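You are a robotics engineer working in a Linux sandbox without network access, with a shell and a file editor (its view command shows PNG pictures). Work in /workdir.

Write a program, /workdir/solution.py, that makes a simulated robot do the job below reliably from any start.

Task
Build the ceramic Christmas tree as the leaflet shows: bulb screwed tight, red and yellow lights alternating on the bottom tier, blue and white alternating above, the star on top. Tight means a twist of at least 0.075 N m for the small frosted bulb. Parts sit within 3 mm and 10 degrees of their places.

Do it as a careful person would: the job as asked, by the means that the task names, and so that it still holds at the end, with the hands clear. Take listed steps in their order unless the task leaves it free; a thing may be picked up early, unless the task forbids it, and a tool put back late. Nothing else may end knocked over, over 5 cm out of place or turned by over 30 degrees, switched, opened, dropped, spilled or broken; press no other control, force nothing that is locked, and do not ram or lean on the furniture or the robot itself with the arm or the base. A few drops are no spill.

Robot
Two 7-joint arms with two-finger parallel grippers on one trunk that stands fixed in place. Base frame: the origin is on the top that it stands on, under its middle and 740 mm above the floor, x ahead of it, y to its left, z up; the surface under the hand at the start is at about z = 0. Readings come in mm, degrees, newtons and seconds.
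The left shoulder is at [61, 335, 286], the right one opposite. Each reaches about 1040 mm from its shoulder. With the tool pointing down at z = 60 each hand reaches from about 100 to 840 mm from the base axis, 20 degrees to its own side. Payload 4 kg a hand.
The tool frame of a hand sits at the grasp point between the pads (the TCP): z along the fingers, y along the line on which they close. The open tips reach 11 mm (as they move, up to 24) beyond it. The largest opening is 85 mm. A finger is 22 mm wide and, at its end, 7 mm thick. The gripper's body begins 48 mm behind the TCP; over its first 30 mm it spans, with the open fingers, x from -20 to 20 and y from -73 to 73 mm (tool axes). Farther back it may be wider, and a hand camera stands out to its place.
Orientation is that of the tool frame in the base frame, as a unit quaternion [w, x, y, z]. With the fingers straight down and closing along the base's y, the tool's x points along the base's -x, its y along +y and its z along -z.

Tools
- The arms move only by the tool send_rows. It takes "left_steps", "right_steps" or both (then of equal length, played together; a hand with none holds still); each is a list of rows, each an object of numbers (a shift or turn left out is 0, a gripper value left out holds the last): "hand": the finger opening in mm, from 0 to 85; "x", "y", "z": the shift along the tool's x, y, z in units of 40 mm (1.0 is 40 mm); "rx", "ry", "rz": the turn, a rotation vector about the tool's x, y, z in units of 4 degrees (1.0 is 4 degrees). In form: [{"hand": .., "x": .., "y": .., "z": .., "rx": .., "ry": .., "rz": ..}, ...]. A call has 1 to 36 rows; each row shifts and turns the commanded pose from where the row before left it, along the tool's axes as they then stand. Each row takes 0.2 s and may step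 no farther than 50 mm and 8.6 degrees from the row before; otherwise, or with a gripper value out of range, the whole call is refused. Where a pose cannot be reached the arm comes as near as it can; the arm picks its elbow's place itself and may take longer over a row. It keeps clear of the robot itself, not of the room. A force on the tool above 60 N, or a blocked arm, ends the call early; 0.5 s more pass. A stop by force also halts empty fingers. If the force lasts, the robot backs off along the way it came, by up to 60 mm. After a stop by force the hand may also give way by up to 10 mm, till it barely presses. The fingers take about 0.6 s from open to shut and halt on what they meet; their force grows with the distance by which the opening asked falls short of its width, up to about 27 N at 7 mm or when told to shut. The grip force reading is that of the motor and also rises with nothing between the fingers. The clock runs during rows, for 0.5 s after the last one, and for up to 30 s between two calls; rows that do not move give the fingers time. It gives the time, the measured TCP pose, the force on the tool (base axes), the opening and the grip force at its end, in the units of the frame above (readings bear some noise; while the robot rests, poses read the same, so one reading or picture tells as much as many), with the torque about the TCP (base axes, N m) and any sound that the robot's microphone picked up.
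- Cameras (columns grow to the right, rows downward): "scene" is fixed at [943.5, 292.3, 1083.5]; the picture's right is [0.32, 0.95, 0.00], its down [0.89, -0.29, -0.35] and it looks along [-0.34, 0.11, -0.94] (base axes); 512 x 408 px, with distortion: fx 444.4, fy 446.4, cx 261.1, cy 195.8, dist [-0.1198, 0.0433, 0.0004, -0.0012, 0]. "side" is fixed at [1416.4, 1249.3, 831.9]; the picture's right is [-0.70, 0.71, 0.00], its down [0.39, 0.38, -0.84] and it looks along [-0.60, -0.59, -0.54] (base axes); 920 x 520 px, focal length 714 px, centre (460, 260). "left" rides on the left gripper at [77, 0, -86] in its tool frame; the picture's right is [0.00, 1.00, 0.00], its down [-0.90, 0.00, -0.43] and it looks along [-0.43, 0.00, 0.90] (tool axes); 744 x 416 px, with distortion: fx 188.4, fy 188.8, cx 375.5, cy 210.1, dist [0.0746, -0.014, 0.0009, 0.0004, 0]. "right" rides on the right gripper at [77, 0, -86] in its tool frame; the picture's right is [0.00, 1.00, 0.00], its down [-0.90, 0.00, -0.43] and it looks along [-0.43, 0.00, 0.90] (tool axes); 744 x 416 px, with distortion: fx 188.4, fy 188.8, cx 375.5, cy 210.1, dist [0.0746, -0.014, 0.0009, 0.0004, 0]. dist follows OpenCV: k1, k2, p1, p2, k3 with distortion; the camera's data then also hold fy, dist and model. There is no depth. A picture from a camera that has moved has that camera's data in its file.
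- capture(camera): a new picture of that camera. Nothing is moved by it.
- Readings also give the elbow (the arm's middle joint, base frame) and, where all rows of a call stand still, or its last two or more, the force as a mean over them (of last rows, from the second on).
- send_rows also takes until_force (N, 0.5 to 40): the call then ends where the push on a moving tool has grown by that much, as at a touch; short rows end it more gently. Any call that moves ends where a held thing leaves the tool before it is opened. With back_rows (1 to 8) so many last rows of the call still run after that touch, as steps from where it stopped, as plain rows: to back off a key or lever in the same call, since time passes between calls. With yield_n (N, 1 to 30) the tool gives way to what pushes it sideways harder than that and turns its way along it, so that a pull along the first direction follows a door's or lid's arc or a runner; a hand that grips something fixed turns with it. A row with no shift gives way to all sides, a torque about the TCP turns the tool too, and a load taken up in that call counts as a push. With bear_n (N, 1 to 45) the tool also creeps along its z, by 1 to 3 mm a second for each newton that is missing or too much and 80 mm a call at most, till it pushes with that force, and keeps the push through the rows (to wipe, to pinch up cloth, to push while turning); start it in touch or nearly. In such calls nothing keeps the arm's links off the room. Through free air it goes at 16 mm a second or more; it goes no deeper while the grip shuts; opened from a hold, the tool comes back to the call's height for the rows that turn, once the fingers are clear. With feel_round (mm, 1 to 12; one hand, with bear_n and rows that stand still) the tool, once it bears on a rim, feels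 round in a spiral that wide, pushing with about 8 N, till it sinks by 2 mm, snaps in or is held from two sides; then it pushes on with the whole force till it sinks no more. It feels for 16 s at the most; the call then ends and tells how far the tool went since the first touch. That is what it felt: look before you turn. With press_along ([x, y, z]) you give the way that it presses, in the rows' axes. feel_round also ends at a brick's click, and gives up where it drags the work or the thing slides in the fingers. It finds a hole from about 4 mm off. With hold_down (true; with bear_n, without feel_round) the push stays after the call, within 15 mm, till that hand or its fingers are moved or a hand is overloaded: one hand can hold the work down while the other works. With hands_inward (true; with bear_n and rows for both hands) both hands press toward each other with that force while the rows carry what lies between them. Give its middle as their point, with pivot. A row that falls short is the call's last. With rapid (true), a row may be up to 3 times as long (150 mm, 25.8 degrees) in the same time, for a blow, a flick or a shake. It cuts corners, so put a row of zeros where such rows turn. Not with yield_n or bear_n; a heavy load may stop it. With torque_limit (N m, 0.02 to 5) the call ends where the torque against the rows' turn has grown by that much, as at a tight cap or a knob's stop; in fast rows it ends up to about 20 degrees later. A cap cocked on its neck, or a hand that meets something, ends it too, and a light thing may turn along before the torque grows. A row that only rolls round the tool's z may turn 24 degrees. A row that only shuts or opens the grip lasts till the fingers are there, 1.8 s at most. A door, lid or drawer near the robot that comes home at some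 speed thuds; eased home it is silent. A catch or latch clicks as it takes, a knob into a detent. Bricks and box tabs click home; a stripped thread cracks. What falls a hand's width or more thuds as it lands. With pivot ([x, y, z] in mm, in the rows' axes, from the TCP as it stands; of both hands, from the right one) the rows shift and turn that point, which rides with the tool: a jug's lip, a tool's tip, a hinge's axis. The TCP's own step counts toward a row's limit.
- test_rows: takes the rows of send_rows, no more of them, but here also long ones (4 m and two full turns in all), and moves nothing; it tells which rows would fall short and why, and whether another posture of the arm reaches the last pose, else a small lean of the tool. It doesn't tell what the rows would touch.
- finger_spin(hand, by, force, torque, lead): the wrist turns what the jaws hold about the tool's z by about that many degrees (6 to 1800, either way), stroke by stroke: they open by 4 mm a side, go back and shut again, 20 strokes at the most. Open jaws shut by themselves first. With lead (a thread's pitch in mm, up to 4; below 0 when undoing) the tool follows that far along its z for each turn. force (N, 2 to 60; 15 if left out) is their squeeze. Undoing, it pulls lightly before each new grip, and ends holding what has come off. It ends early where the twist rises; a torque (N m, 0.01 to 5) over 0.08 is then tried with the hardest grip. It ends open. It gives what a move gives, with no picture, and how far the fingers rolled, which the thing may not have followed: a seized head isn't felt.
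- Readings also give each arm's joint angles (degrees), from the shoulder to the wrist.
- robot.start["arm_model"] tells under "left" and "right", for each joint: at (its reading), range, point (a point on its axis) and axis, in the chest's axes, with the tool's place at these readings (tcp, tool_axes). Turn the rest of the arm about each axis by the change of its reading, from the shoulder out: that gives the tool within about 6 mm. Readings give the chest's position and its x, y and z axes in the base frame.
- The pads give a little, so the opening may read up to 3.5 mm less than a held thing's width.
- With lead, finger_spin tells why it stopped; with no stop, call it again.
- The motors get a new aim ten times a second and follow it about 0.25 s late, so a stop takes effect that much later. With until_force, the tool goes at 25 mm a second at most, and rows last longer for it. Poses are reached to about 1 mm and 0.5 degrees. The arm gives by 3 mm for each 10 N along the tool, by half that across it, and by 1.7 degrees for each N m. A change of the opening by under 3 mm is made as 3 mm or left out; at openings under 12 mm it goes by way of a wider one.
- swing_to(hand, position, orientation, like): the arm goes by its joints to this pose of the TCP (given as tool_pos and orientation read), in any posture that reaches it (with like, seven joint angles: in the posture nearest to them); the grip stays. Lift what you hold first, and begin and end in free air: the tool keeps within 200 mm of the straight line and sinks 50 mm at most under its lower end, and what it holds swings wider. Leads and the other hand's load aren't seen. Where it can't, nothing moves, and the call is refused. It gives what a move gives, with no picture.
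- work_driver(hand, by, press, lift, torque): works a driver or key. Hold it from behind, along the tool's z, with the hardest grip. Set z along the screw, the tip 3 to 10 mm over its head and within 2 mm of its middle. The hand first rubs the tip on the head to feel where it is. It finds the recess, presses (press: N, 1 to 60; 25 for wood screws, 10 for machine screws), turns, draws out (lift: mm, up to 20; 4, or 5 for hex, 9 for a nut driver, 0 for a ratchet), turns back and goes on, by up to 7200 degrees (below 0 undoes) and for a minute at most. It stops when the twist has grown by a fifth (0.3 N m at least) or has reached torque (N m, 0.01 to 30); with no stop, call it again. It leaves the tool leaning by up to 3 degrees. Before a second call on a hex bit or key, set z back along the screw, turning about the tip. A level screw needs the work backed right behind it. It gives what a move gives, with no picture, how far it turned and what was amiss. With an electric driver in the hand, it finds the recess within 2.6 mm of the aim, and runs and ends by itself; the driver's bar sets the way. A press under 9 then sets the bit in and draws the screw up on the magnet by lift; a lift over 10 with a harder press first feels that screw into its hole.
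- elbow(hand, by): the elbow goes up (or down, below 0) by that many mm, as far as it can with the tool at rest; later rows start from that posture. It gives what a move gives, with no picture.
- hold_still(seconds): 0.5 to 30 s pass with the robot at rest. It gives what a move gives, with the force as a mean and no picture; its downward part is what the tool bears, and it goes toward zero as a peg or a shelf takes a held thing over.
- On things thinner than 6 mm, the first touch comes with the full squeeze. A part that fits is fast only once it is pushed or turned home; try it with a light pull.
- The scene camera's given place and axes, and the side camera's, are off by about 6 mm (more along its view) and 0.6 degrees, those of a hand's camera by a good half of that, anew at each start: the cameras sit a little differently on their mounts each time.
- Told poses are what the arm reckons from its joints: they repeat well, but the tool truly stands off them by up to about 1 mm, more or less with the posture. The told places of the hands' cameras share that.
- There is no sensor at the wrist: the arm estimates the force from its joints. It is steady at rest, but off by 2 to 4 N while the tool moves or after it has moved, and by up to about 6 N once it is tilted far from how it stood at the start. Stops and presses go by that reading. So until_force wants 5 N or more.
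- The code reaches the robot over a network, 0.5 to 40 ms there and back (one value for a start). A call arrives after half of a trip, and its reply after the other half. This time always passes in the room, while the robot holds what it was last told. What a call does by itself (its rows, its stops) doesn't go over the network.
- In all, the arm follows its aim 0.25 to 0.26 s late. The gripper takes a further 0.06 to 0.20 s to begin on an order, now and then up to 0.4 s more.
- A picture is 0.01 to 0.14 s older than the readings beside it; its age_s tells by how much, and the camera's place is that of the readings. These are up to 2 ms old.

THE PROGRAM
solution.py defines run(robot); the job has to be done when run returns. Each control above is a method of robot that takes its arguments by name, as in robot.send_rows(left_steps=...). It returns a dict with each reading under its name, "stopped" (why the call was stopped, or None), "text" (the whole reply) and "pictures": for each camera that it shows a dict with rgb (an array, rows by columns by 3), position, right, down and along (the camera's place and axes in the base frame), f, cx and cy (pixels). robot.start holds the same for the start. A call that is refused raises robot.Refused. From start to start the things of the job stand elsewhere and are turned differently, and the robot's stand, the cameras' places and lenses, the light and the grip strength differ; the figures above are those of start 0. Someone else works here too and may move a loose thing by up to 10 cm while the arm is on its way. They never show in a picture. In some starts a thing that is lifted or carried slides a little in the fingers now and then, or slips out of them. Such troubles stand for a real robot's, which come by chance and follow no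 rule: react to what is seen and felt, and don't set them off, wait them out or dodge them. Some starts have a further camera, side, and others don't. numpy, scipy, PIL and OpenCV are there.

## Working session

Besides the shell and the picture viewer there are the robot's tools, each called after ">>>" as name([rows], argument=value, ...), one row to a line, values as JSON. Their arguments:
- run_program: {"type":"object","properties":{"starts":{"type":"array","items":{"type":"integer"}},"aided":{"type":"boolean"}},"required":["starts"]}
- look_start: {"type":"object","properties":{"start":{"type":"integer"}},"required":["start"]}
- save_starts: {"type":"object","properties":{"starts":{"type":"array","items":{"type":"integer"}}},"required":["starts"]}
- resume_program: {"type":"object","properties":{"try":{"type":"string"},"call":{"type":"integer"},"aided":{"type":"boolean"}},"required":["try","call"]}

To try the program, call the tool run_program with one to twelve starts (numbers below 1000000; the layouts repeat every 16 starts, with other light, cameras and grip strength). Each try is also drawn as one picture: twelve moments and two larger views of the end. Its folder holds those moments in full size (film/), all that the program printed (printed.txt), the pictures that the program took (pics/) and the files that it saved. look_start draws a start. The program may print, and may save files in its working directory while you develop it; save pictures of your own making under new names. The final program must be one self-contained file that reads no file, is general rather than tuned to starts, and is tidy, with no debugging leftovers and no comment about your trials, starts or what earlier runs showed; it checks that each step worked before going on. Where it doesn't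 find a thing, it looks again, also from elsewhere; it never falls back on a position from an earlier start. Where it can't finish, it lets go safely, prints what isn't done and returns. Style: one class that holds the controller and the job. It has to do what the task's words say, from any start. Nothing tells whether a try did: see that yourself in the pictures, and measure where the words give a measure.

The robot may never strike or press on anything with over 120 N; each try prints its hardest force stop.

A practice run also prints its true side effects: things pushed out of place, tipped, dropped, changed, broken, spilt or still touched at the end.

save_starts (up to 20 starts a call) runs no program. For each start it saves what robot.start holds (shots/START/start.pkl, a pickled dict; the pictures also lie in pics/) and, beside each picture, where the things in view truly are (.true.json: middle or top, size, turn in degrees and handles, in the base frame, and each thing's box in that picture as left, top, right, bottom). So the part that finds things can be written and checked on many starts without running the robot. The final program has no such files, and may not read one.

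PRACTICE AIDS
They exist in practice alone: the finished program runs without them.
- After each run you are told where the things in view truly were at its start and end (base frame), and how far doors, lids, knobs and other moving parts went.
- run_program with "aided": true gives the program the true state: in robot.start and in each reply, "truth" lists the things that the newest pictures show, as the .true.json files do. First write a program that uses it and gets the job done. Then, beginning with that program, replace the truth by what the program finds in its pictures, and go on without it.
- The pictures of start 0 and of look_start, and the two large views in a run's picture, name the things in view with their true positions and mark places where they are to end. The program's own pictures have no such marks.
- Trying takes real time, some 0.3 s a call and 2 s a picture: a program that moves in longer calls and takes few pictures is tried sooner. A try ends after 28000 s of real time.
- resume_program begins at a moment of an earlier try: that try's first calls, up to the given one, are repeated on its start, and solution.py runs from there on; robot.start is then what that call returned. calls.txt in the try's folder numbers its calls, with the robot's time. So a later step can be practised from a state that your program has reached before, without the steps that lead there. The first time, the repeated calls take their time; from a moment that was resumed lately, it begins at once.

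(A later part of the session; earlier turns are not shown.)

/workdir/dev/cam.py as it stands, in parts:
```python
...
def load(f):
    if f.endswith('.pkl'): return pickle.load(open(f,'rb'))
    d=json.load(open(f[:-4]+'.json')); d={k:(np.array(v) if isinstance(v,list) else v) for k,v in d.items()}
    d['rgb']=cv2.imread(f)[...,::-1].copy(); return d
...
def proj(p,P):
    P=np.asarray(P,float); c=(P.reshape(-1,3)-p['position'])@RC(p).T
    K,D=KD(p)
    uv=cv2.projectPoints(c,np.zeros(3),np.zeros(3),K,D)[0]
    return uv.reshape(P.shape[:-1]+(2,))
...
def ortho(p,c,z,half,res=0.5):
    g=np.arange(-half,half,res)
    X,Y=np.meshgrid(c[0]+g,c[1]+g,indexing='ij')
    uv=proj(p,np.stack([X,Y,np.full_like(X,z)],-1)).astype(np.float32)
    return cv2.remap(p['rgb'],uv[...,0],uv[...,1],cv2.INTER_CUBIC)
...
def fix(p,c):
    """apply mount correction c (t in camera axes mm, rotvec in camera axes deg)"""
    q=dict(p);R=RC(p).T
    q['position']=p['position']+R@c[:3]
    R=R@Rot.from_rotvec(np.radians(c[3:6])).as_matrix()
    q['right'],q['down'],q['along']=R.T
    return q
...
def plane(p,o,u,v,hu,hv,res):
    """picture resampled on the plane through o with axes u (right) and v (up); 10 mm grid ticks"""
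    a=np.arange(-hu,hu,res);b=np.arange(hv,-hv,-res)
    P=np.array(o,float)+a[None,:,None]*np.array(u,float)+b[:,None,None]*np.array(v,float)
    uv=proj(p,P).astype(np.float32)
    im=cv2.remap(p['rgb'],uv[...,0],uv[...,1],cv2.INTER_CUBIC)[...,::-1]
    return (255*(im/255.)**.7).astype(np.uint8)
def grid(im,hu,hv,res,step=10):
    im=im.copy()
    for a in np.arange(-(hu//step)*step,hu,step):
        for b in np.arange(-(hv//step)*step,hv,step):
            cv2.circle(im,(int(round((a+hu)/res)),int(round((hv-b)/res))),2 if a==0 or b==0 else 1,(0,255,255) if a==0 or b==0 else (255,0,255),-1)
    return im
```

View /workdir/v/a.png

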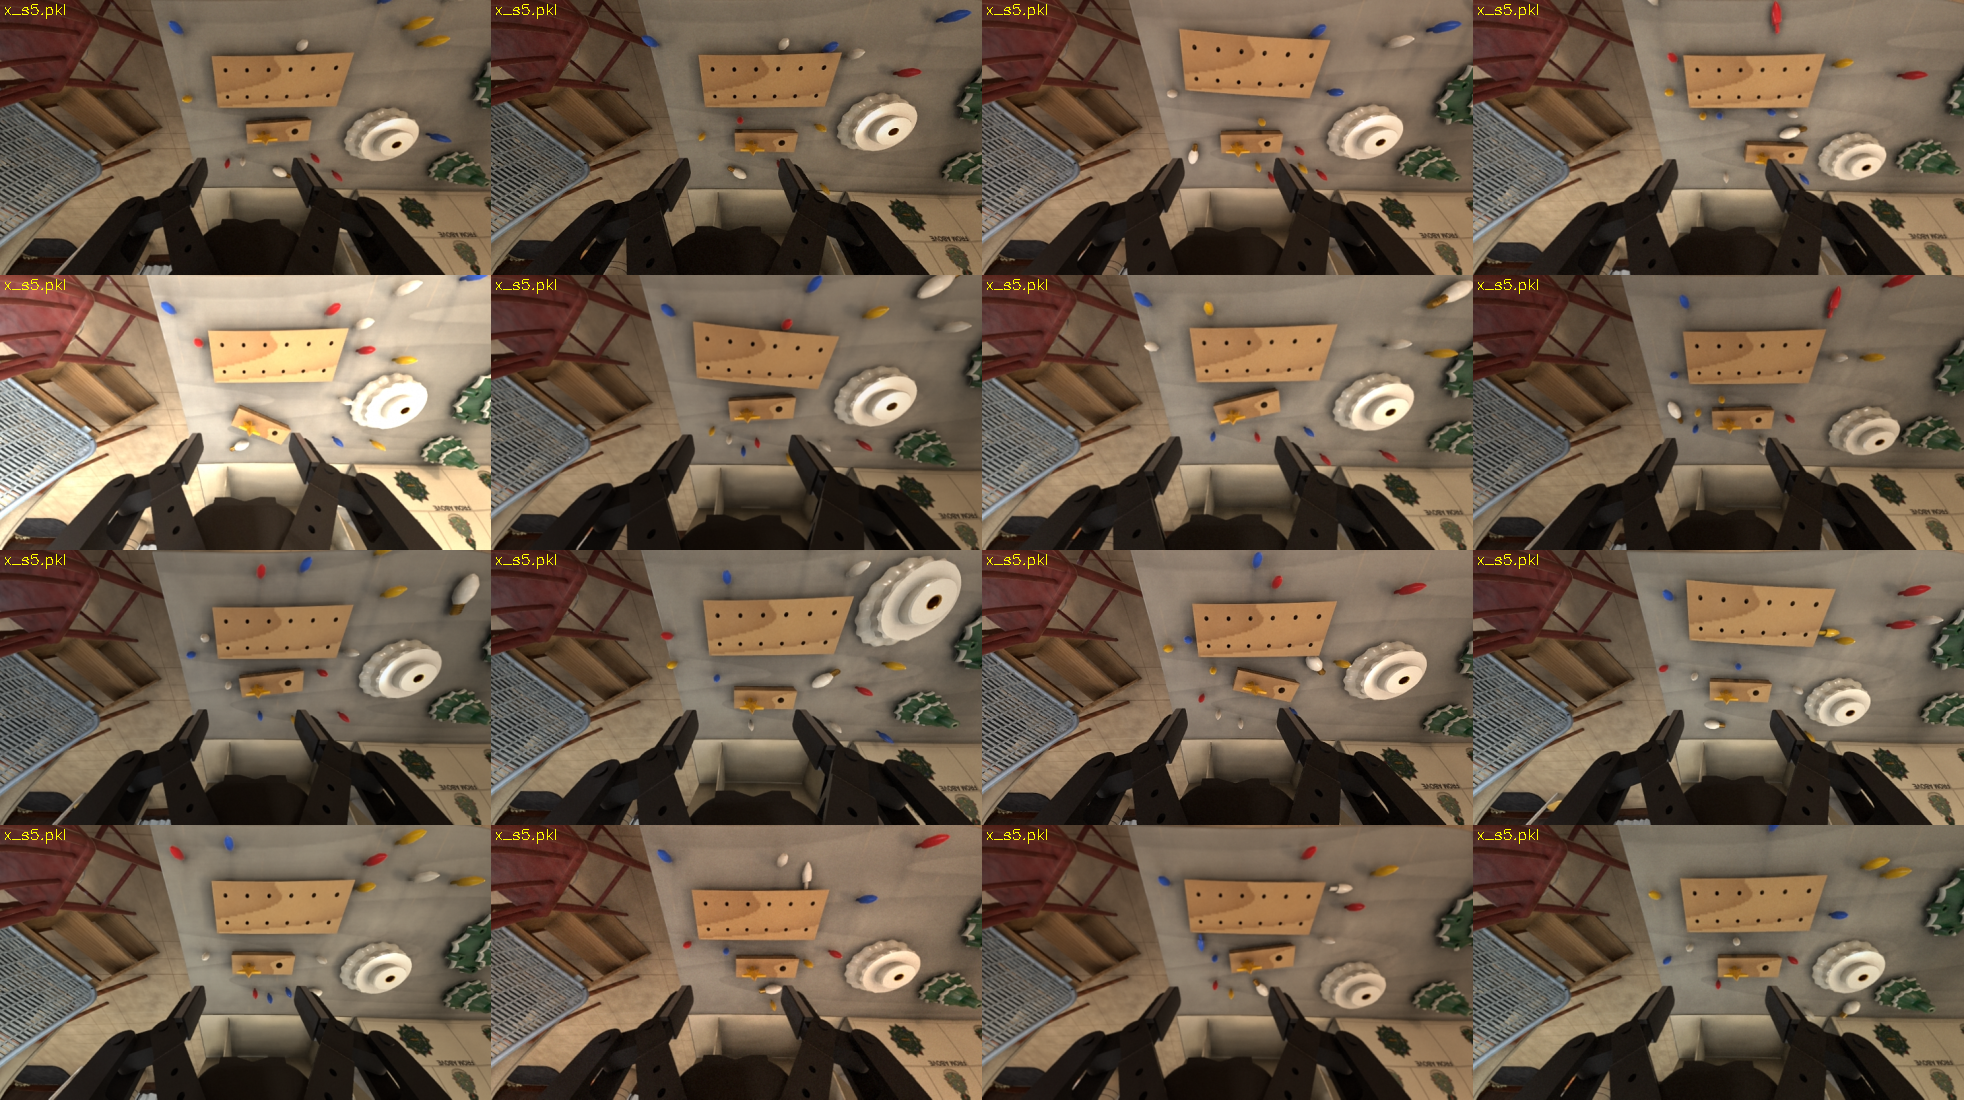

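```bash
cd /workdir; cat > dev/g1.py <<'E'
import sys; sys.path.insert(0,'dev')
from cam import *
from scipy.optimize import least_squares
np.set_printoptions(suppress=True,precision=2,linewidth=200)
def views(s): return [load(f'data/{s}/x_s{k}.pkl') for k in range(10)]
GX,GY=np.meshgrid(np.arange(340,780,1.5),np.arange(-40,900,1.5),indexing='ij')
def ok(uv): 
    u,v=uv[...,0],uv[...,1]
    return (u>8)&(u<736)&(v>4)&(v<232)
def mosaic(V,z):
    out=[]
    for p in V:
        P=np.stack([GX,GY,GX*0+z],-1); uv=proj(p,P).astype(np.float32)
        im=cv2.remap(p['rgb'],uv[...,0],uv[...,1],cv2.INTER_LINEAR).astype(np.float32)
        d=P-p['position']; m=ok(uv)&(d@p['along']>0)&(np.hypot(d[...,0],d[...,1])<1.1*-d[...,2])
        im[~m]=np.nan; out.append(im)
    return np.array(out)
def holes(V):
    M=mosaic(V,22); g=np.nan_to_num(np.nanmean(np.log(M.mean(-1)+4),0),nan=4.5).astype(np.float32)
    dog=cv2.GaussianBlur(g,(0,0),5)-cv2.GaussianBlur(g,(0,0),1.8); dog=np.clip(dog,-.05,.12)
    T=np.array([(a,b) for a in(-21,21) for b in np.arange(-90,91,36)]);best=(-9,)
    for yaw in np.arange(-40,40,1.):
        c,s=np.cos(np.radians(yaw)),np.sin(np.radians(yaw));Q=T@np.array([[c,s],[-s,c]])
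        sc=sum(np.roll(dog,(-int(round(q[0]/1.5)),-int(round(q[1]/1.5))),(0,1)) for q in Q)
        i=np.unravel_index(sc.argmax(),sc.shape)
        if sc[i]>best[0]: best=(sc[i],Q+[GX[i],GY[i]],yaw)
    return best
def centroid(p,g,z):
    h=9;g=np.array(g[:2],float)
    for it in range(3):
        if not ok(proj(p,np.r_[g,z])) or np.hypot(*(g-p['position'][:2]))>230: return None
        im=ortho(p,g,z,h,0.5).astype(float)[...,:2].mean(-1); a=np.arange(-h,h,.5); r=np.hypot(a[:,None],a[None])
        bg=np.median(im[r>7]); lo=im[r<6].min()
        if lo>.7*bg: return None
        w=np.clip(((bg-im)/(bg-lo)-.3)/.4,0,1)*(r<8)
        g=g+[w.sum(1)@a/w.sum(),w.sum(0)@a/w.sum()]
    if im[(r>6)&(r<8)].min()<.72*bg: return None
    return proj(p,np.r_[g,z]),2*np.sqrt(w.sum()/np.pi)*.5
if __name__=='__main__':
  import warnings; warnings.simplefilter('ignore')
  OBS={}
  for s in range(16):
    V=views(s); sc,G,yaw=holes(V)
    obs=[(k,j)+o for k,p in enumerate(V) for j,g in enumerate(G) for o in[centroid(p,g,22)] if o]
    def res(x):
        Q=[fix(p,np.r_[x[:6]]) for p in V]; c,sn=np.cos(x[8]),np.sin(x[8])
        T=np.array([(a*x[9]/2,b*x[10]) for a in(-1,1) for b in np.arange(-2.5,3)])@np.array([[c,sn],[-sn,c]])+x[6:8]
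        return np.concatenate([proj(Q[k],np.r_[T[j],22])-uv for k,j,uv,_ in obs])
    r=least_squares(res,np.r_[np.zeros(6),G.mean(0),np.radians(yaw),42,36]); x=r.x
    print(s,round(sc,2),len(obs),x[:6],x[6:8],np.degrees(x[8]).round(1),x[9:],np.sqrt(np.mean(r.fun**2)).round(2),np.median([o[3] for o in obs]).round(2))
    OBS[s]=(x,obs)
  pickle.dump(OBS,open('data/cal0.pkl','wb'))
E
time python dev/g1.py
```

```text
0 1.44 49 [-1.   -0.3  -4.64 -0.38 -0.18  0.34] [640.43 678.78] -0.2 [42.05 36.09] 0.15 5.73
1 1.44 49 [ 5.72  2.46  1.35  0.16 -0.55 -0.19] [639.81 679.87] -0.0 [42.   35.96] 0.1 6.15
2 1.44 44 [ 1.91  2.    2.05 -0.22 -0.2   0.17] [660.23 694.84] -3.9 [41.94 35.97] 0.08 5.99
3 1.44 49 [-0.24  1.1  -0.13  0.06  0.12  0.17] [639.72 679.36] -0.1 [42.01 36.01] 0.1 5.67
4 1.44 49 [ 1.69  1.5  -2.42 -0.15  0.15  0.18] [640.34 680.69] 0.0 [41.95 35.99] 0.09 5.47
5 1.28 34 [-0.71  1.18  8.84 -0.35 -0.5  -0.02] [634.26 694.92] -5.5 [41.93 36.01] 0.07 5.87
6 1.44 47 [ 2.22  1.21  6.77  0.1  -0.09  0.22] [639.86 680.16] 0.0 [41.96 35.96] 0.14 5.82
7 1.44 49 [-0.31 -2.5   0.59 -0.17  0.12  0.09] [639.99 678.83] -0.0 [42.03 36.02] 0.09 5.73
8 1.44 49 [-3.03  0.57 -2.67  0.16 -0.04 -0.13] [640.13 680.04] 0.0 [42.   36.02] 0.11 5.77
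9 1.15 14 [-157648.75  160668.73   76493.44      -0.32      -9.52      19.7 ] [-177559.85  158071.36] -21.5 [80.53 69.14] 0.04 6.19
10 1.44 49 [-1.77  3.14  2.72  0.21  0.11  0.2 ] [639.47 679.95] -0.0 [42.02 36.  ] 0.09 6.17
11 1.44 36 [-4.83  0.27 -1.91  0.09 -0.13  0.03] [665.59 679.21] -3.7 [42.   35.99] 0.09 6.0
12 1.44 49 [-1.5  -0.73  2.13 -0.27 -0.    0.01] [639.54 679.59] -0.1 [41.84 35.92] 0.18 5.87
13 1.44 49 [ 2.26 -0.16  0.44 -0.18 -0.13 -0.02] [627.25 696.24] -0.3 [42.03 35.99] 0.08 5.69
14 1.34 27 [ 7.59 -0.02  2.11  0.43 -0.42 -0.42] [640.41 651.88] -0.7 [42.14 35.91] 0.75 5.51
15 1.44 49 [ 2.39  0.91  4.71  0.12 -0.24  0.03] [640.72 680.59] 0.0 [42.01 35.99] 0.13 5.79
real	0m24.412s
user	0m32.799s
sys	0m4.145s
```

```bash
cd /workdir; cat > dev/g2.py <<'E'
import sys; sys.path.insert(0,'dev')
from g1 import *
from scipy.optimize import minimize
from scipy.ndimage import map_coordinates
O=pickle.load(open('data/cal0.pkl','rb'))
def cv(s): return [fix(p,O[s][0][:6]) for p in views(s)]
def truth(s):
    T={}
    for k in range(10):
        for t in load(f'data/{s}/x_s{k}.pkl')['truth']: T[(t['name'],tuple(t['centre']))]=t
    return list(T.values())
def samp(im,uv): return map_coordinates(im,[uv[...,1],uv[...,0]],order=1,mode='nearest')
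if __name__=='__main__':
  for s in (0,1,2,3,5,6,7,8,10,11,13,15):
    V=cv(s);T=truth(s);out=[]
    for name,z0,r0 in(('base',46,7.5),('top',62,3)):
        c=np.array([t['centre'] for t in T if name in t['name']][0],float)
        W=[p for p in V if ok(proj(p,[c[0],c[1],z0])) and np.hypot(*(c-p['position'])[:2])<230]
        a=np.linspace(0,2*np.pi,40,endpoint=False);U=np.c_[np.cos(a),np.sin(a),a*0]
        G=[(p['rgb'][...,2 if name=='base' else 1]/255.)**2.2 for p in W]
        def f(x): return -sum(np.sqrt(samp(g,proj(p,x[:3]+U*(x[3]+.7)))).mean()-np.sqrt(samp(g,proj(p,x[:3]+U*(x[3]-.7)))).mean() for p,g in zip(W,G))
        x0=np.array([c[0],c[1],z0,r0]);r=minimize(f,x0,method='Nelder-Mead',options=dict(initial_simplex=x0+np.r_[np.zeros((1,4)),np.eye(4)]))
        out+=[len(W),r.x-[c[0],c[1],0,0]]
    print(s,*out)
E
python dev/g2.py
```

```text
0 4 [ 0.02 -0.89 45.97  8.04] 2 [-0.41 -0.68 61.72  2.69]
1 4 [-0.02  0.6  45.8   8.14] 1 [ 78.04  22.98 208.77   0.67]
2 4 [-0.13  0.68 46.06  8.12] 2 [-0.34  0.48 61.7   2.9 ]
3 3 [-0.31 -0.1  46.55  7.89] 2 [-1.1  -0.47 61.45  2.76]
5 5 [ 0.44 -0.75 46.06  8.02] 2 [ 0.31  0.14 62.33  2.78]
6 4 [-0.7  -0.21 46.43  7.83] 1 [ 69.66   4.81 207.7    0.7 ]
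7 3 [-0.67 -1.18 46.67  7.84] 2 [-0.53 -0.81 61.77  2.78]
8 4 [ 0.05 -0.83 45.76  8.01] 2 [ 0.17 -0.88 61.93  2.83]
10 4 [-0.48  0.03 46.34  8.1 ] 1 [-0.47  0.42 62.81  2.9 ]
11 3 [-0.13  0.28 45.36  8.15] 1 [ 1.01  0.4  66.14  2.84]
13 4 [-0.4  -0.12 46.07  7.98] 2 [-0.67 -0.34 62.03  2.8 ]
15 4 [ 1.28  0.75 46.46  7.95] 2 [ 0.68  1.16 62.57  2.77]
```

```bash
cd /workdir; cat > dev/g3.py <<'E'
from g2 import *
c0=O[0][0][:6]
rows=[]
for name,c,yaw,R,H in(('large',(551,86.4),116,85,62),('med',(648,282.5),106,65,60),('top',(454.7,272.5),47,45,64)):
    V=[fix(load(f'runs/004_start0/x_{name}{k}.pkl'),c0) for k in range(4)]+[p for p in cv(0) if ok(proj(p,[c[0],c[1],20])) and np.hypot(*(c-p['position'][:2]))<250]
    print(name,[(p['position']-[c[0],c[1],0]).round() for p in V])
    r,z=np.meshgrid(np.arange(0,85,.25),np.arange(64,-2,-.25))
    ims=[]
    for th in(0,7.5,15,22.5,30):
        acc=[]
        for p in V:
            g=p['rgb'].astype(np.float32); 
            for k in range(6):
                for sg in(1,-1):
                    a=np.radians(yaw+60*k+sg*th)
                    if ((p['position'][:2]-c)@[np.cos(a),np.sin(a)])<-10: continue
                    uv=proj(p,np.stack([c[0]+r*np.cos(a),c[1]+r*np.sin(a),z],-1)).astype(np.float32)
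                    acc.append(cv2.remap(g,uv[...,0],uv[...,1],cv2.INTER_LINEAR))
        im=np.clip(np.percentile(acc,25,0)*1.7,0,255).astype(np.uint8)[...,::-1].copy()
        for x in range(0,85,10):
            for y in range(0,65,10): cv2.circle(im,(x*4,(64-y)*4),1,(0,255,255),-1)
        ims.append(im)
    rows.append(np.hstack(ims))
cv2.imwrite('v/a.png',np.vstack(rows))
E
cd dev; sed -i 's#data/#/workdir/data/#g' g1.py g2.py; cd ..; PYTHONPATH=dev python dev/g3.py
```

```text
Traceback (most recent call last):
  File "/workdir/dev/g3.py", line 1, in <module>
    from g2 import *
  File "/workdir/dev/g2.py", line 2, in <module>
    from g1 import *
  File "/workdir/dev/g1.py", line 2, in <module>
    from cam import *
  File "/workdir/dev/cam.py", line 1, in <module>
    import numpy as np, cv2, pickle, json
ModuleNotFoundError: No module named 'cv2'
```

View /workdir/v/a.png

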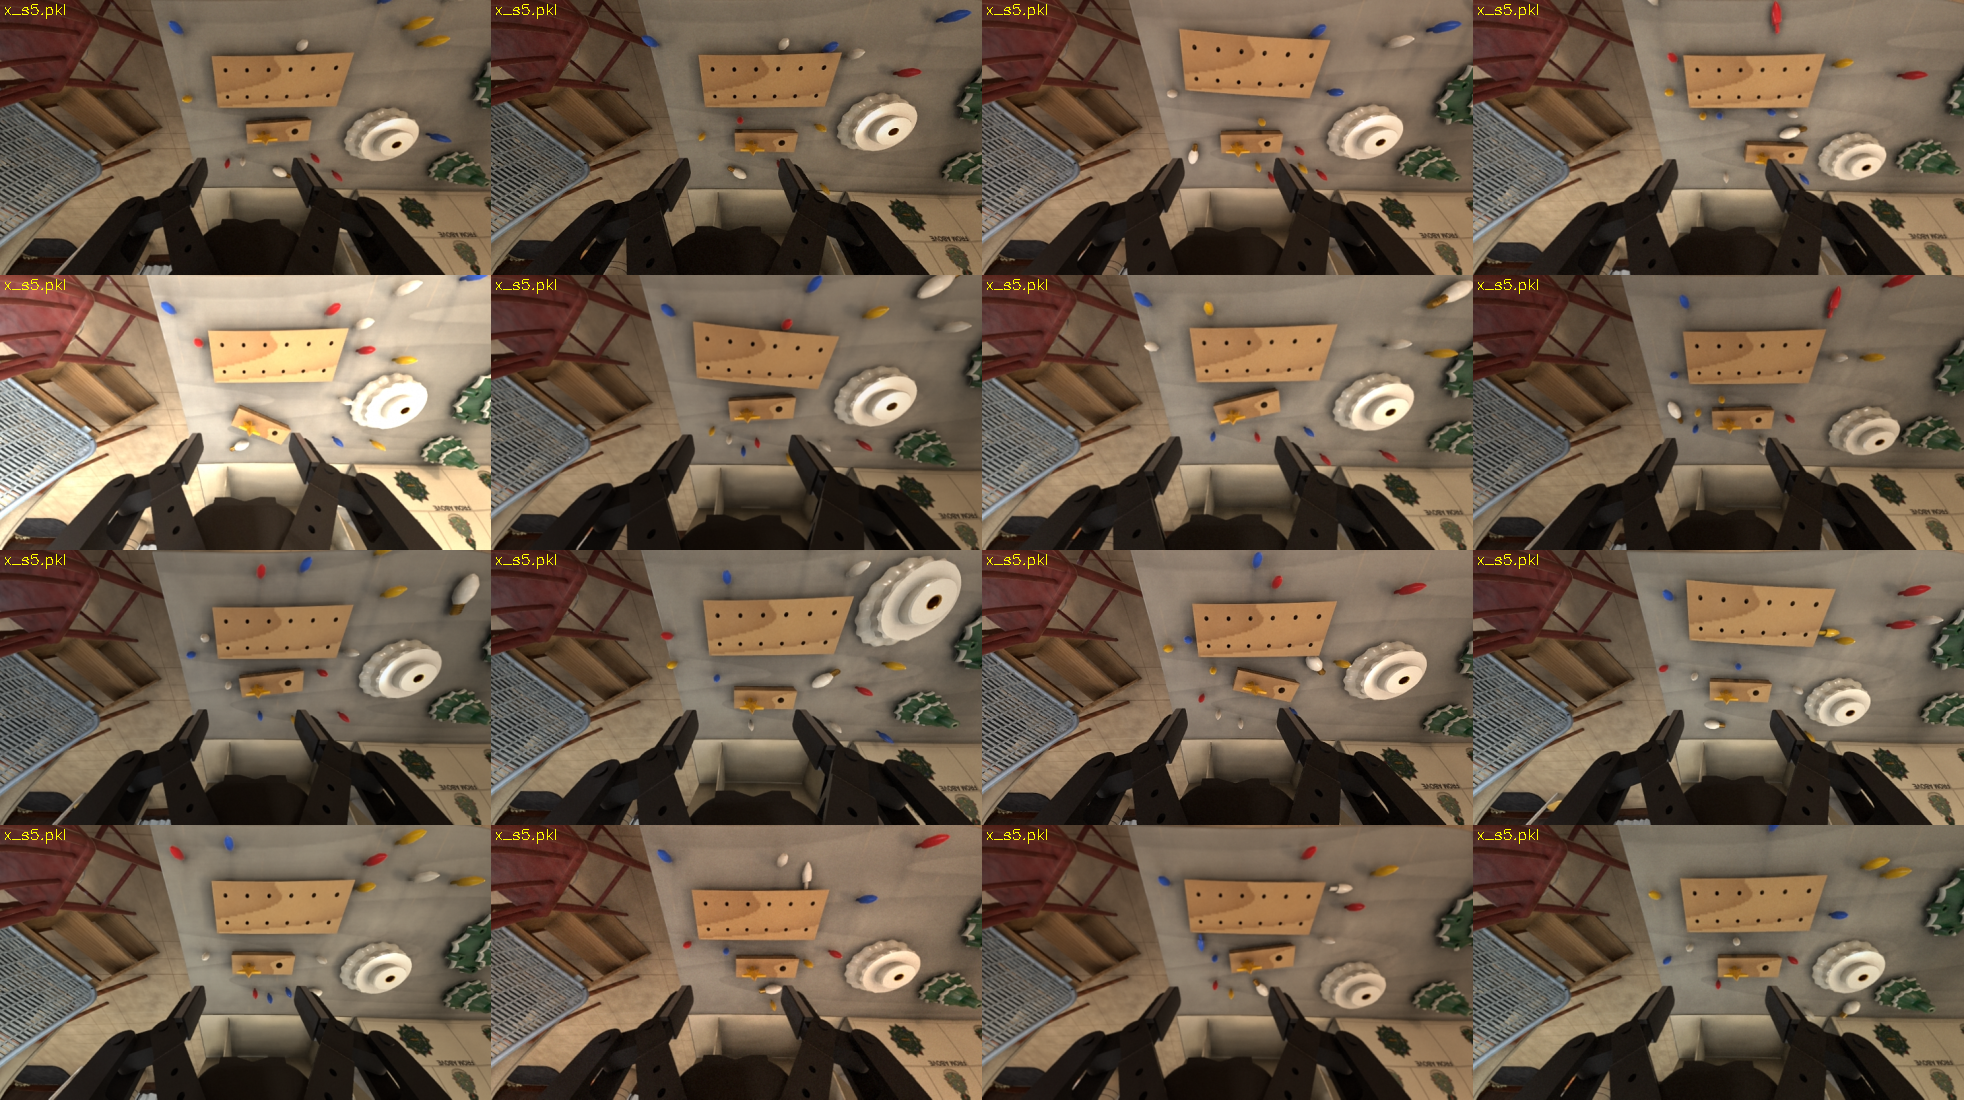

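```bash
cd /workdir; python dev/g3.py
```

```text
large [array([ 29.,   2., 182.]), array([ -2.,  28., 182.]), array([ -1., 139., 167.]), array([-27.,   9., 183.]), array([101.,  84., 264.])]
med [array([ 28.,   1., 183.]), array([ -0.,  28., 181.]), array([ -1., 139., 167.]), array([-26.,   9., 183.]), array([-89., -20., 263.]), array([  4., 178., 266.]), array([   4., -112.,  264.])]
top [array([ 28.,  -0., 183.]), array([ -0.,  28., 182.]), array([ -0., 139., 166.]), array([-27.,   9., 182.]), array([ 32., 207., 265.]), array([104., -10., 263.])]
```

View /workdir/v/a.png

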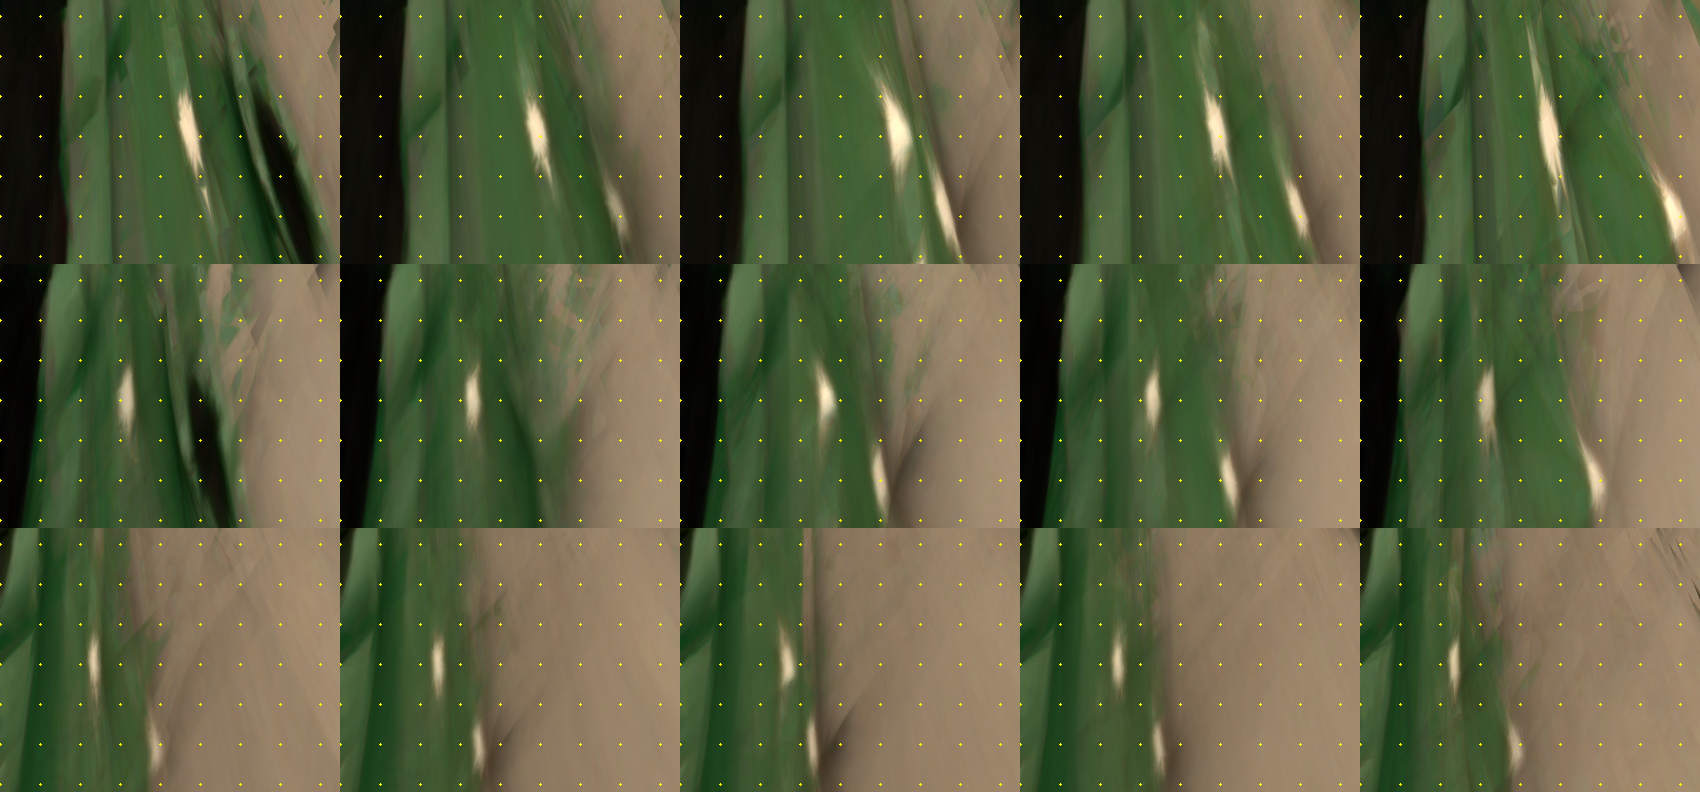

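```bash
cd /workdir; cat > dev/g4.py <<'E'
from g2 import *
rows=[]
for s in (0,2,4,5,9,13,14):
    V=cv(s) if s not in(9,14) else views(s);T=[t for t in truth(s) if 'white peg' in t['name']]
    ims=[]
    for t in T:
        c=np.array(t['centre'],float)
        W=sorted([p for p in V if ok(proj(p,c))],key=lambda p:np.linalg.norm(p['position']-c))[:4]
        for p in W:
            u,v=proj(p,c); ims.append(cv2.resize(cv2.getRectSubPix(p['rgb'],(40,40),(u,v)),None,fx=4,fy=4,interpolation=cv2.INTER_CUBIC)[...,::-1])
    ims+= [ims[0]*0]*(12-len(ims))
    rows.append(np.hstack(ims))
cv2.imwrite('v/a.png',np.vstack(rows))
E
python dev/g4.py
```

```text
(no output)
```

View /workdir/v/a.png

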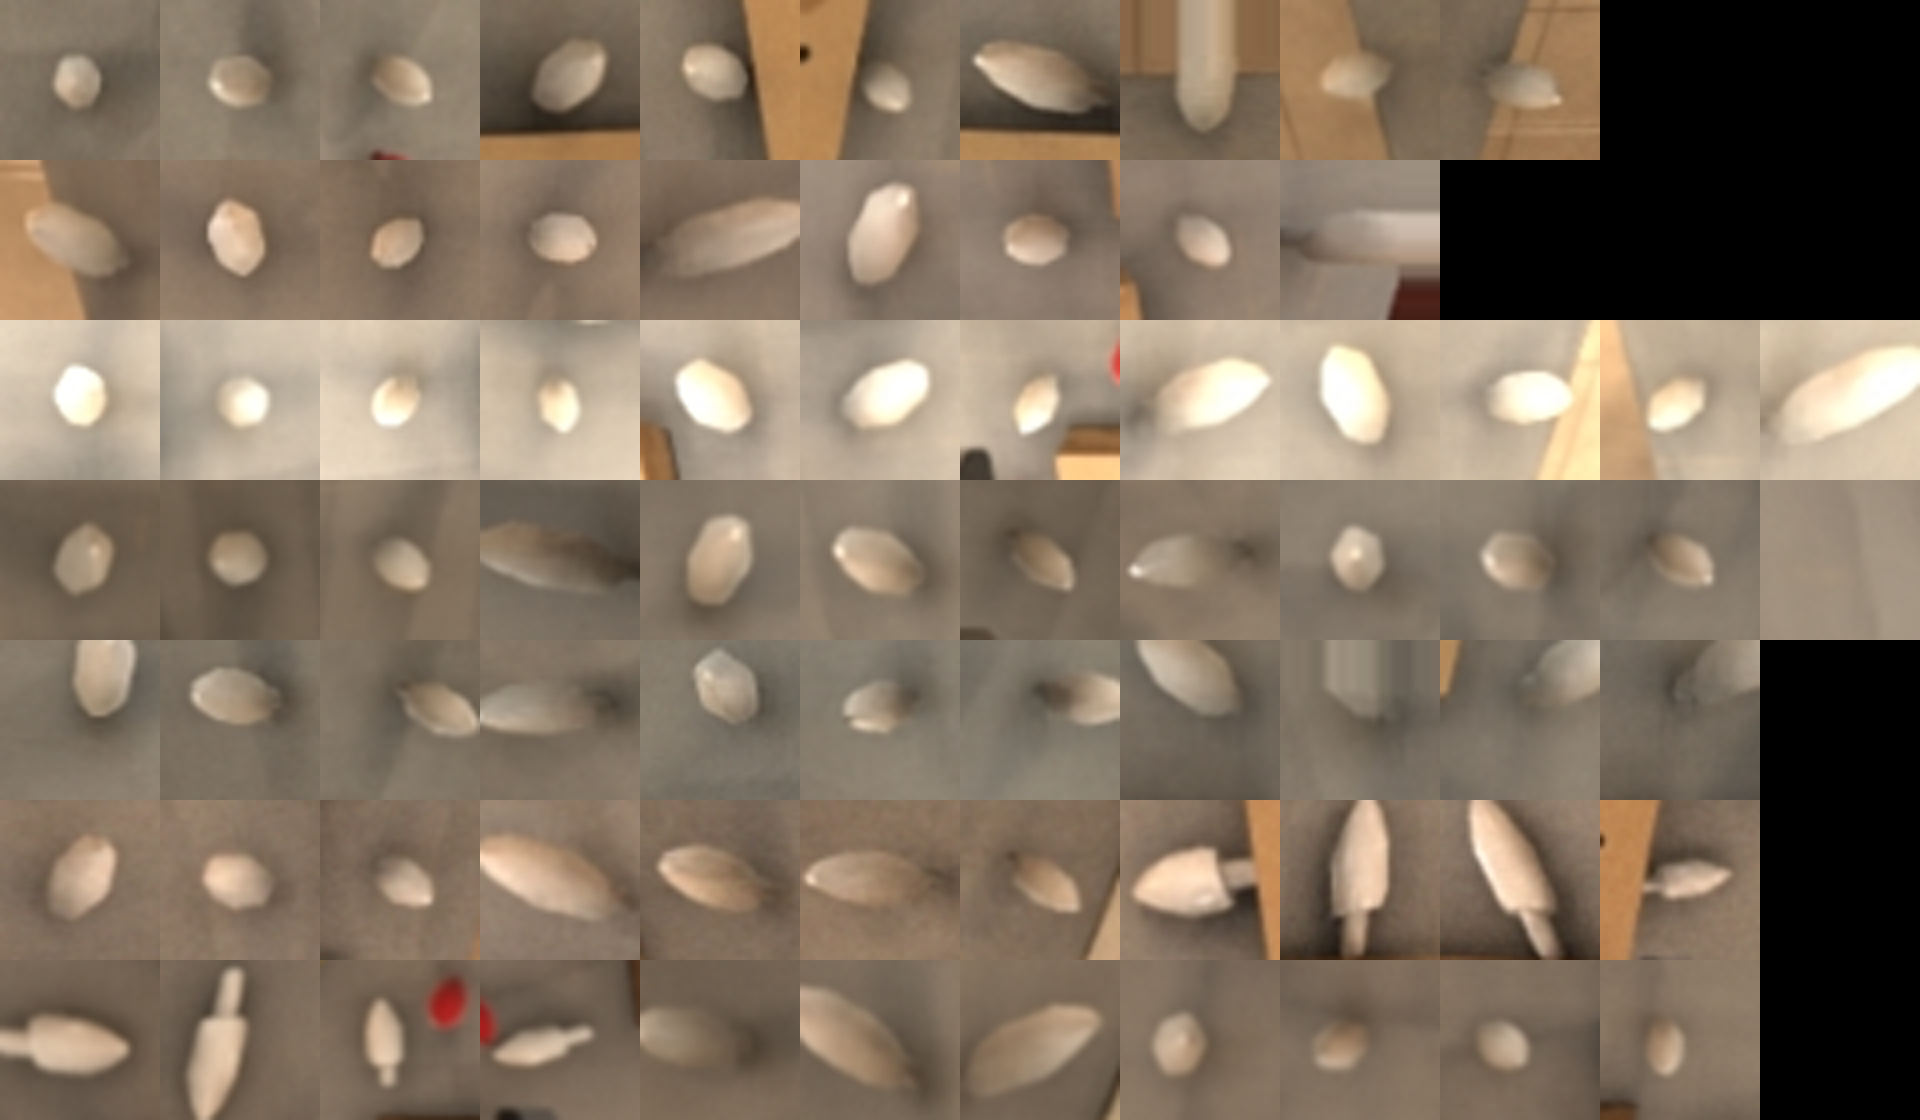

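```bash
cd /workdir; ls runs/005_start0/*.pkl runs/006_start0/*.pkl runs/007_start0/*.pkl runs/008_start0/*.pkl runs/009_start0/*.pkl | xargs -n1 basename | tr '\n' ' '; cat > dev/g5.py <<'E'
from g2 import *
from scipy.spatial.transform import Rotation as Rot
ims=[]
def add(p,o,u,v): ims.append(grid(plane(p,o,u,v,32,32,.125),32,32,.125,5))
for s,c,yaw in((3,(727,648,6),-71),(7,(714,561,6),92)):
    V=sorted([p for p in cv(s) if ok(proj(p,c))],key=lambda p:np.linalg.norm(p['position']-c))
    a=np.radians(yaw); add(V[0],c,[np.cos(a),np.sin(a),0],[-np.sin(a),np.cos(a),0])
c0=O[0][0][:6]
p=fix(load('runs/007_start0/x_laid.pkl'),c0); add(p,[640,420,11],[1,0,0],[0,1,0])
for n in('pegr0','starr0','starr1','bulbr0','bulbr1'):
    p=load(f'runs/005_start0/x_{n}.pkl'); o=np.array(p['left_tool_pos'])-[0,0,20]; d=o-p['position']; u=np.cross(d,[0,0,1]);u/=np.linalg.norm(u)
    add(p,o,u,[0,0,1])
cv2.imwrite('v/a.png',np.vstack([np.hstack(ims[:4]),np.hstack(ims[4:])]))
E
python dev/g5.py
```

```text
x_baseh.pkl x_baser0.pkl x_baser1.pkl x_bulb0.pkl x_bulb1.pkl x_bulbr0.pkl x_bulbr1.pkl x_medh.pkl x_medr0.pkl x_medr1.pkl x_peg0.pkl x_peg1.pkl x_peg2.pkl x_peg3.pkl x_peg4.pkl x_pegr0.pkl x_pegr1.pkl x_star0.pkl x_star1.pkl x_starr0.pkl x_starr1.pkl x_toph.pkl x_topr0.pkl x_topr1.pkl x_baseside.pkl x_largeside.pkl x_medside.pkl x_s0.pkl x_s1.pkl x_s10.pkl x_s11.pkl x_s12.pkl x_s13.pkl x_s14.pkl x_s15.pkl x_s16.pkl x_s17.pkl x_s18.pkl x_s19.pkl x_s2.pkl x_s20.pkl x_s21.pkl x_s22.pkl x_s23.pkl x_s24.pkl x_s25.pkl x_s26.pkl x_s27.pkl x_s28.pkl x_s29.pkl x_s3.pkl x_s4.pkl x_s5.pkl x_s6.pkl x_s7.pkl x_s8.pkl x_s9.pkl x_topside.pkl x_b0.pkl x_b1.pkl x_b2.pkl x_b2s.pkl x_b3.pkl x_b4.pkl x_b5.pkl x_b5s.pkl x_laid.pkl x_c0.pkl x_c1.pkl x_c2.pkl x_c3.pkl x_c3s.pkl x_c4.pkl x_c5.pkl x_c6.pkl x_l0.pkl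 x_l1.pkl x_l2.pkl x_l3.pkl x_l4.pkl x_l5.pkl 
```

View /workdir/v/a.png

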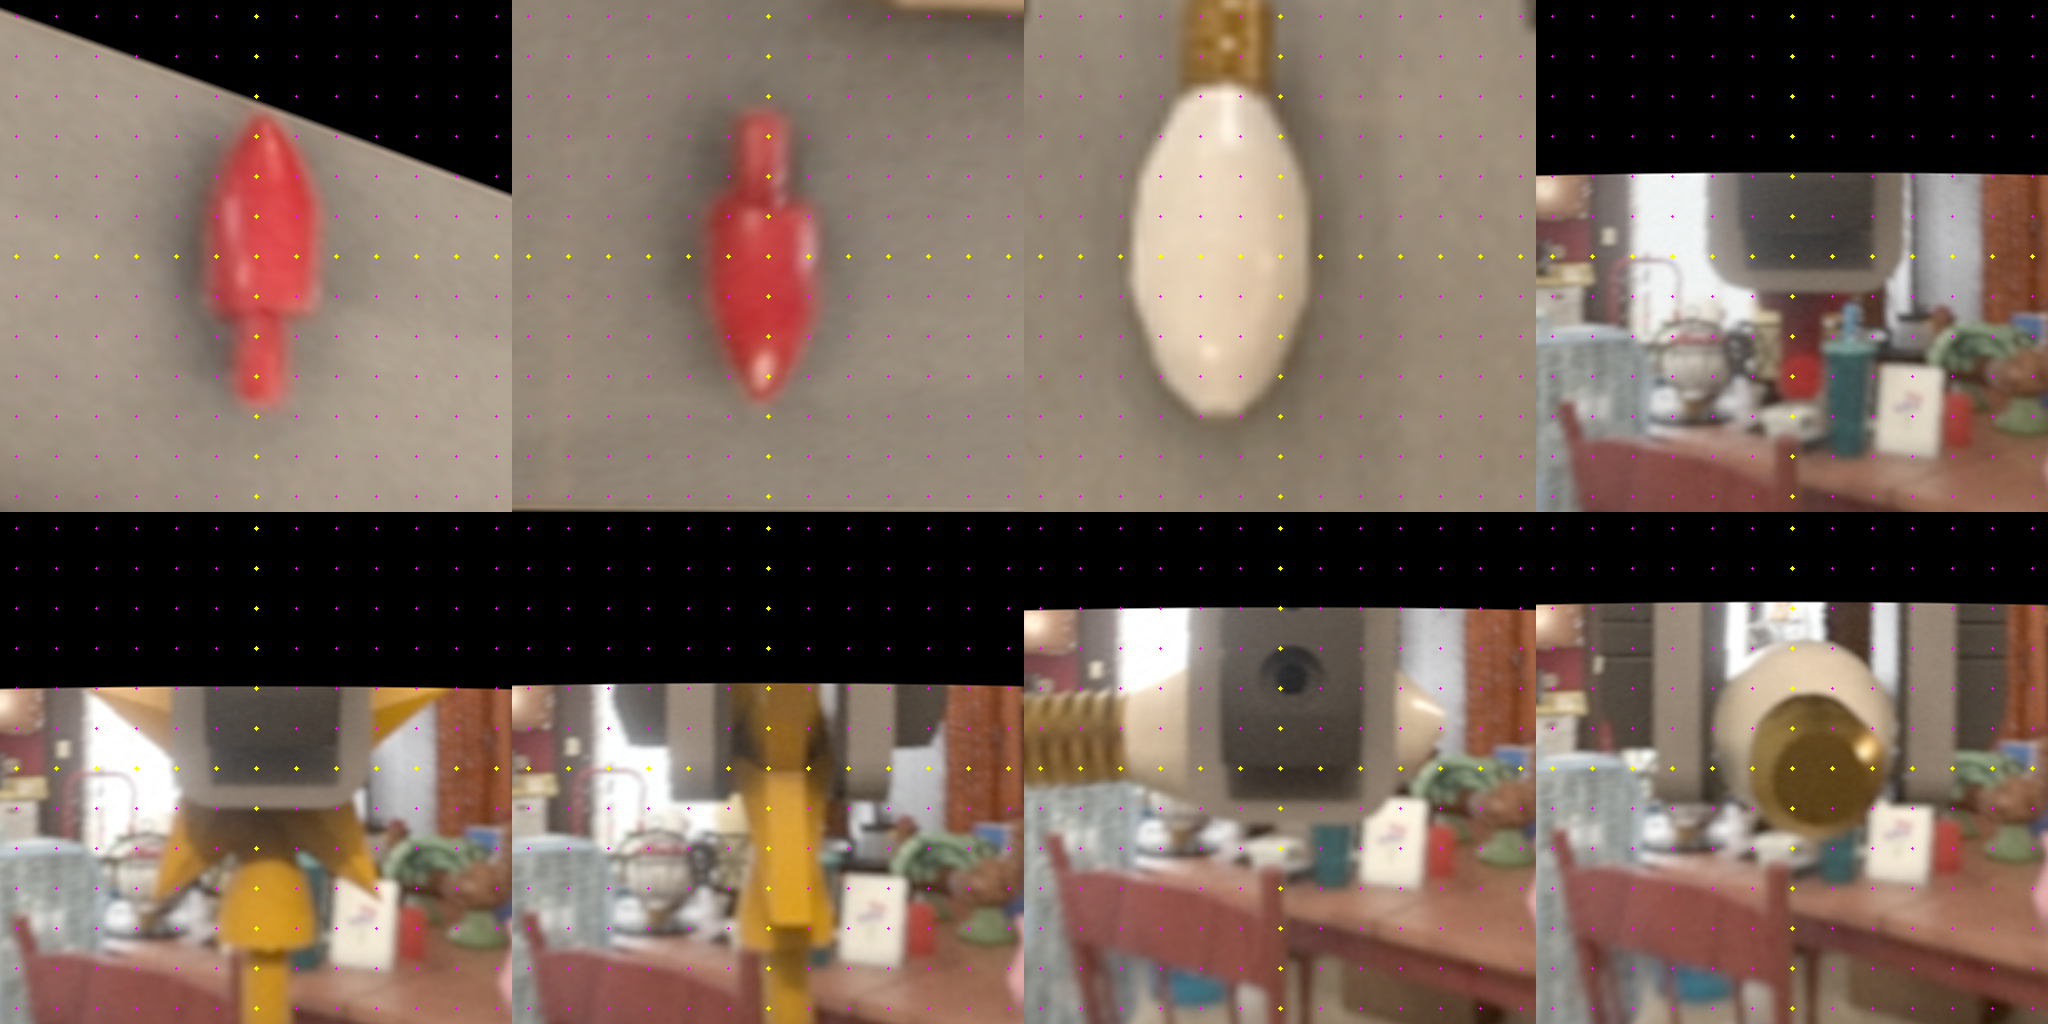

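```bash
cd /workdir; cat > dev/g6.py <<'E'
from g2 import *
c0=O[0][0][:6]
ims=[]
S=[fix(load(f'runs/004_start0/x_cal{k}.pkl'),c0) for k in range(12)]+cv(0)
c=np.array([547,700,48.]); a=np.radians(92); u=np.array([np.cos(a),np.sin(a),0]); n=np.array([-u[1],u[0],0])
S=sorted([p for p in S if ok(proj(p,c))],key=lambda p:-abs((p['position']-c)@n)/np.linalg.norm(p['position']-c)**2)
for p in S[:2]: ims.append(grid(plane(p,c,u,[0,0,1],32,32,.125),32,32,.125,5)); print(p['position']-c)
p=min(S,key=lambda p:np.linalg.norm((p['position']-[548,667,0])[:2]))
ims.append(grid(plane(p,[548.5,667.5,22],u,n,80,80,.3125),80,80,.3125,10))
p=load('runs/006_start0/x_baseside.pkl'); ims.append(cv2.resize(p['rgb'][60:340,232:512,::-1],(512,512),interpolation=cv2.INTER_CUBIC))
for f,(x,y,w) in(('005_start0/x_star0',(290,170,170)),('005_start0/x_star1',(290,170,170)),('008_start0/x_c2',(290,150,170)),('009_start0/x_l3',(215,60,320))):
    ims.append(cv2.resize((255*(load(f'runs/{f}.pkl')['rgb'][y:y+w,x:x+w,::-1]/255)**.7).astype(np.uint8),(512,512),interpolation=cv2.INTER_CUBIC))
cv2.imwrite('v/a.png',np.vstack([np.hstack(ims[:4]),np.hstack(ims[4:])]))
E
python dev/g6.py
```

```text
[-121.87  -60.9   116.32]
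[145.85 -59.8  183.59]
```

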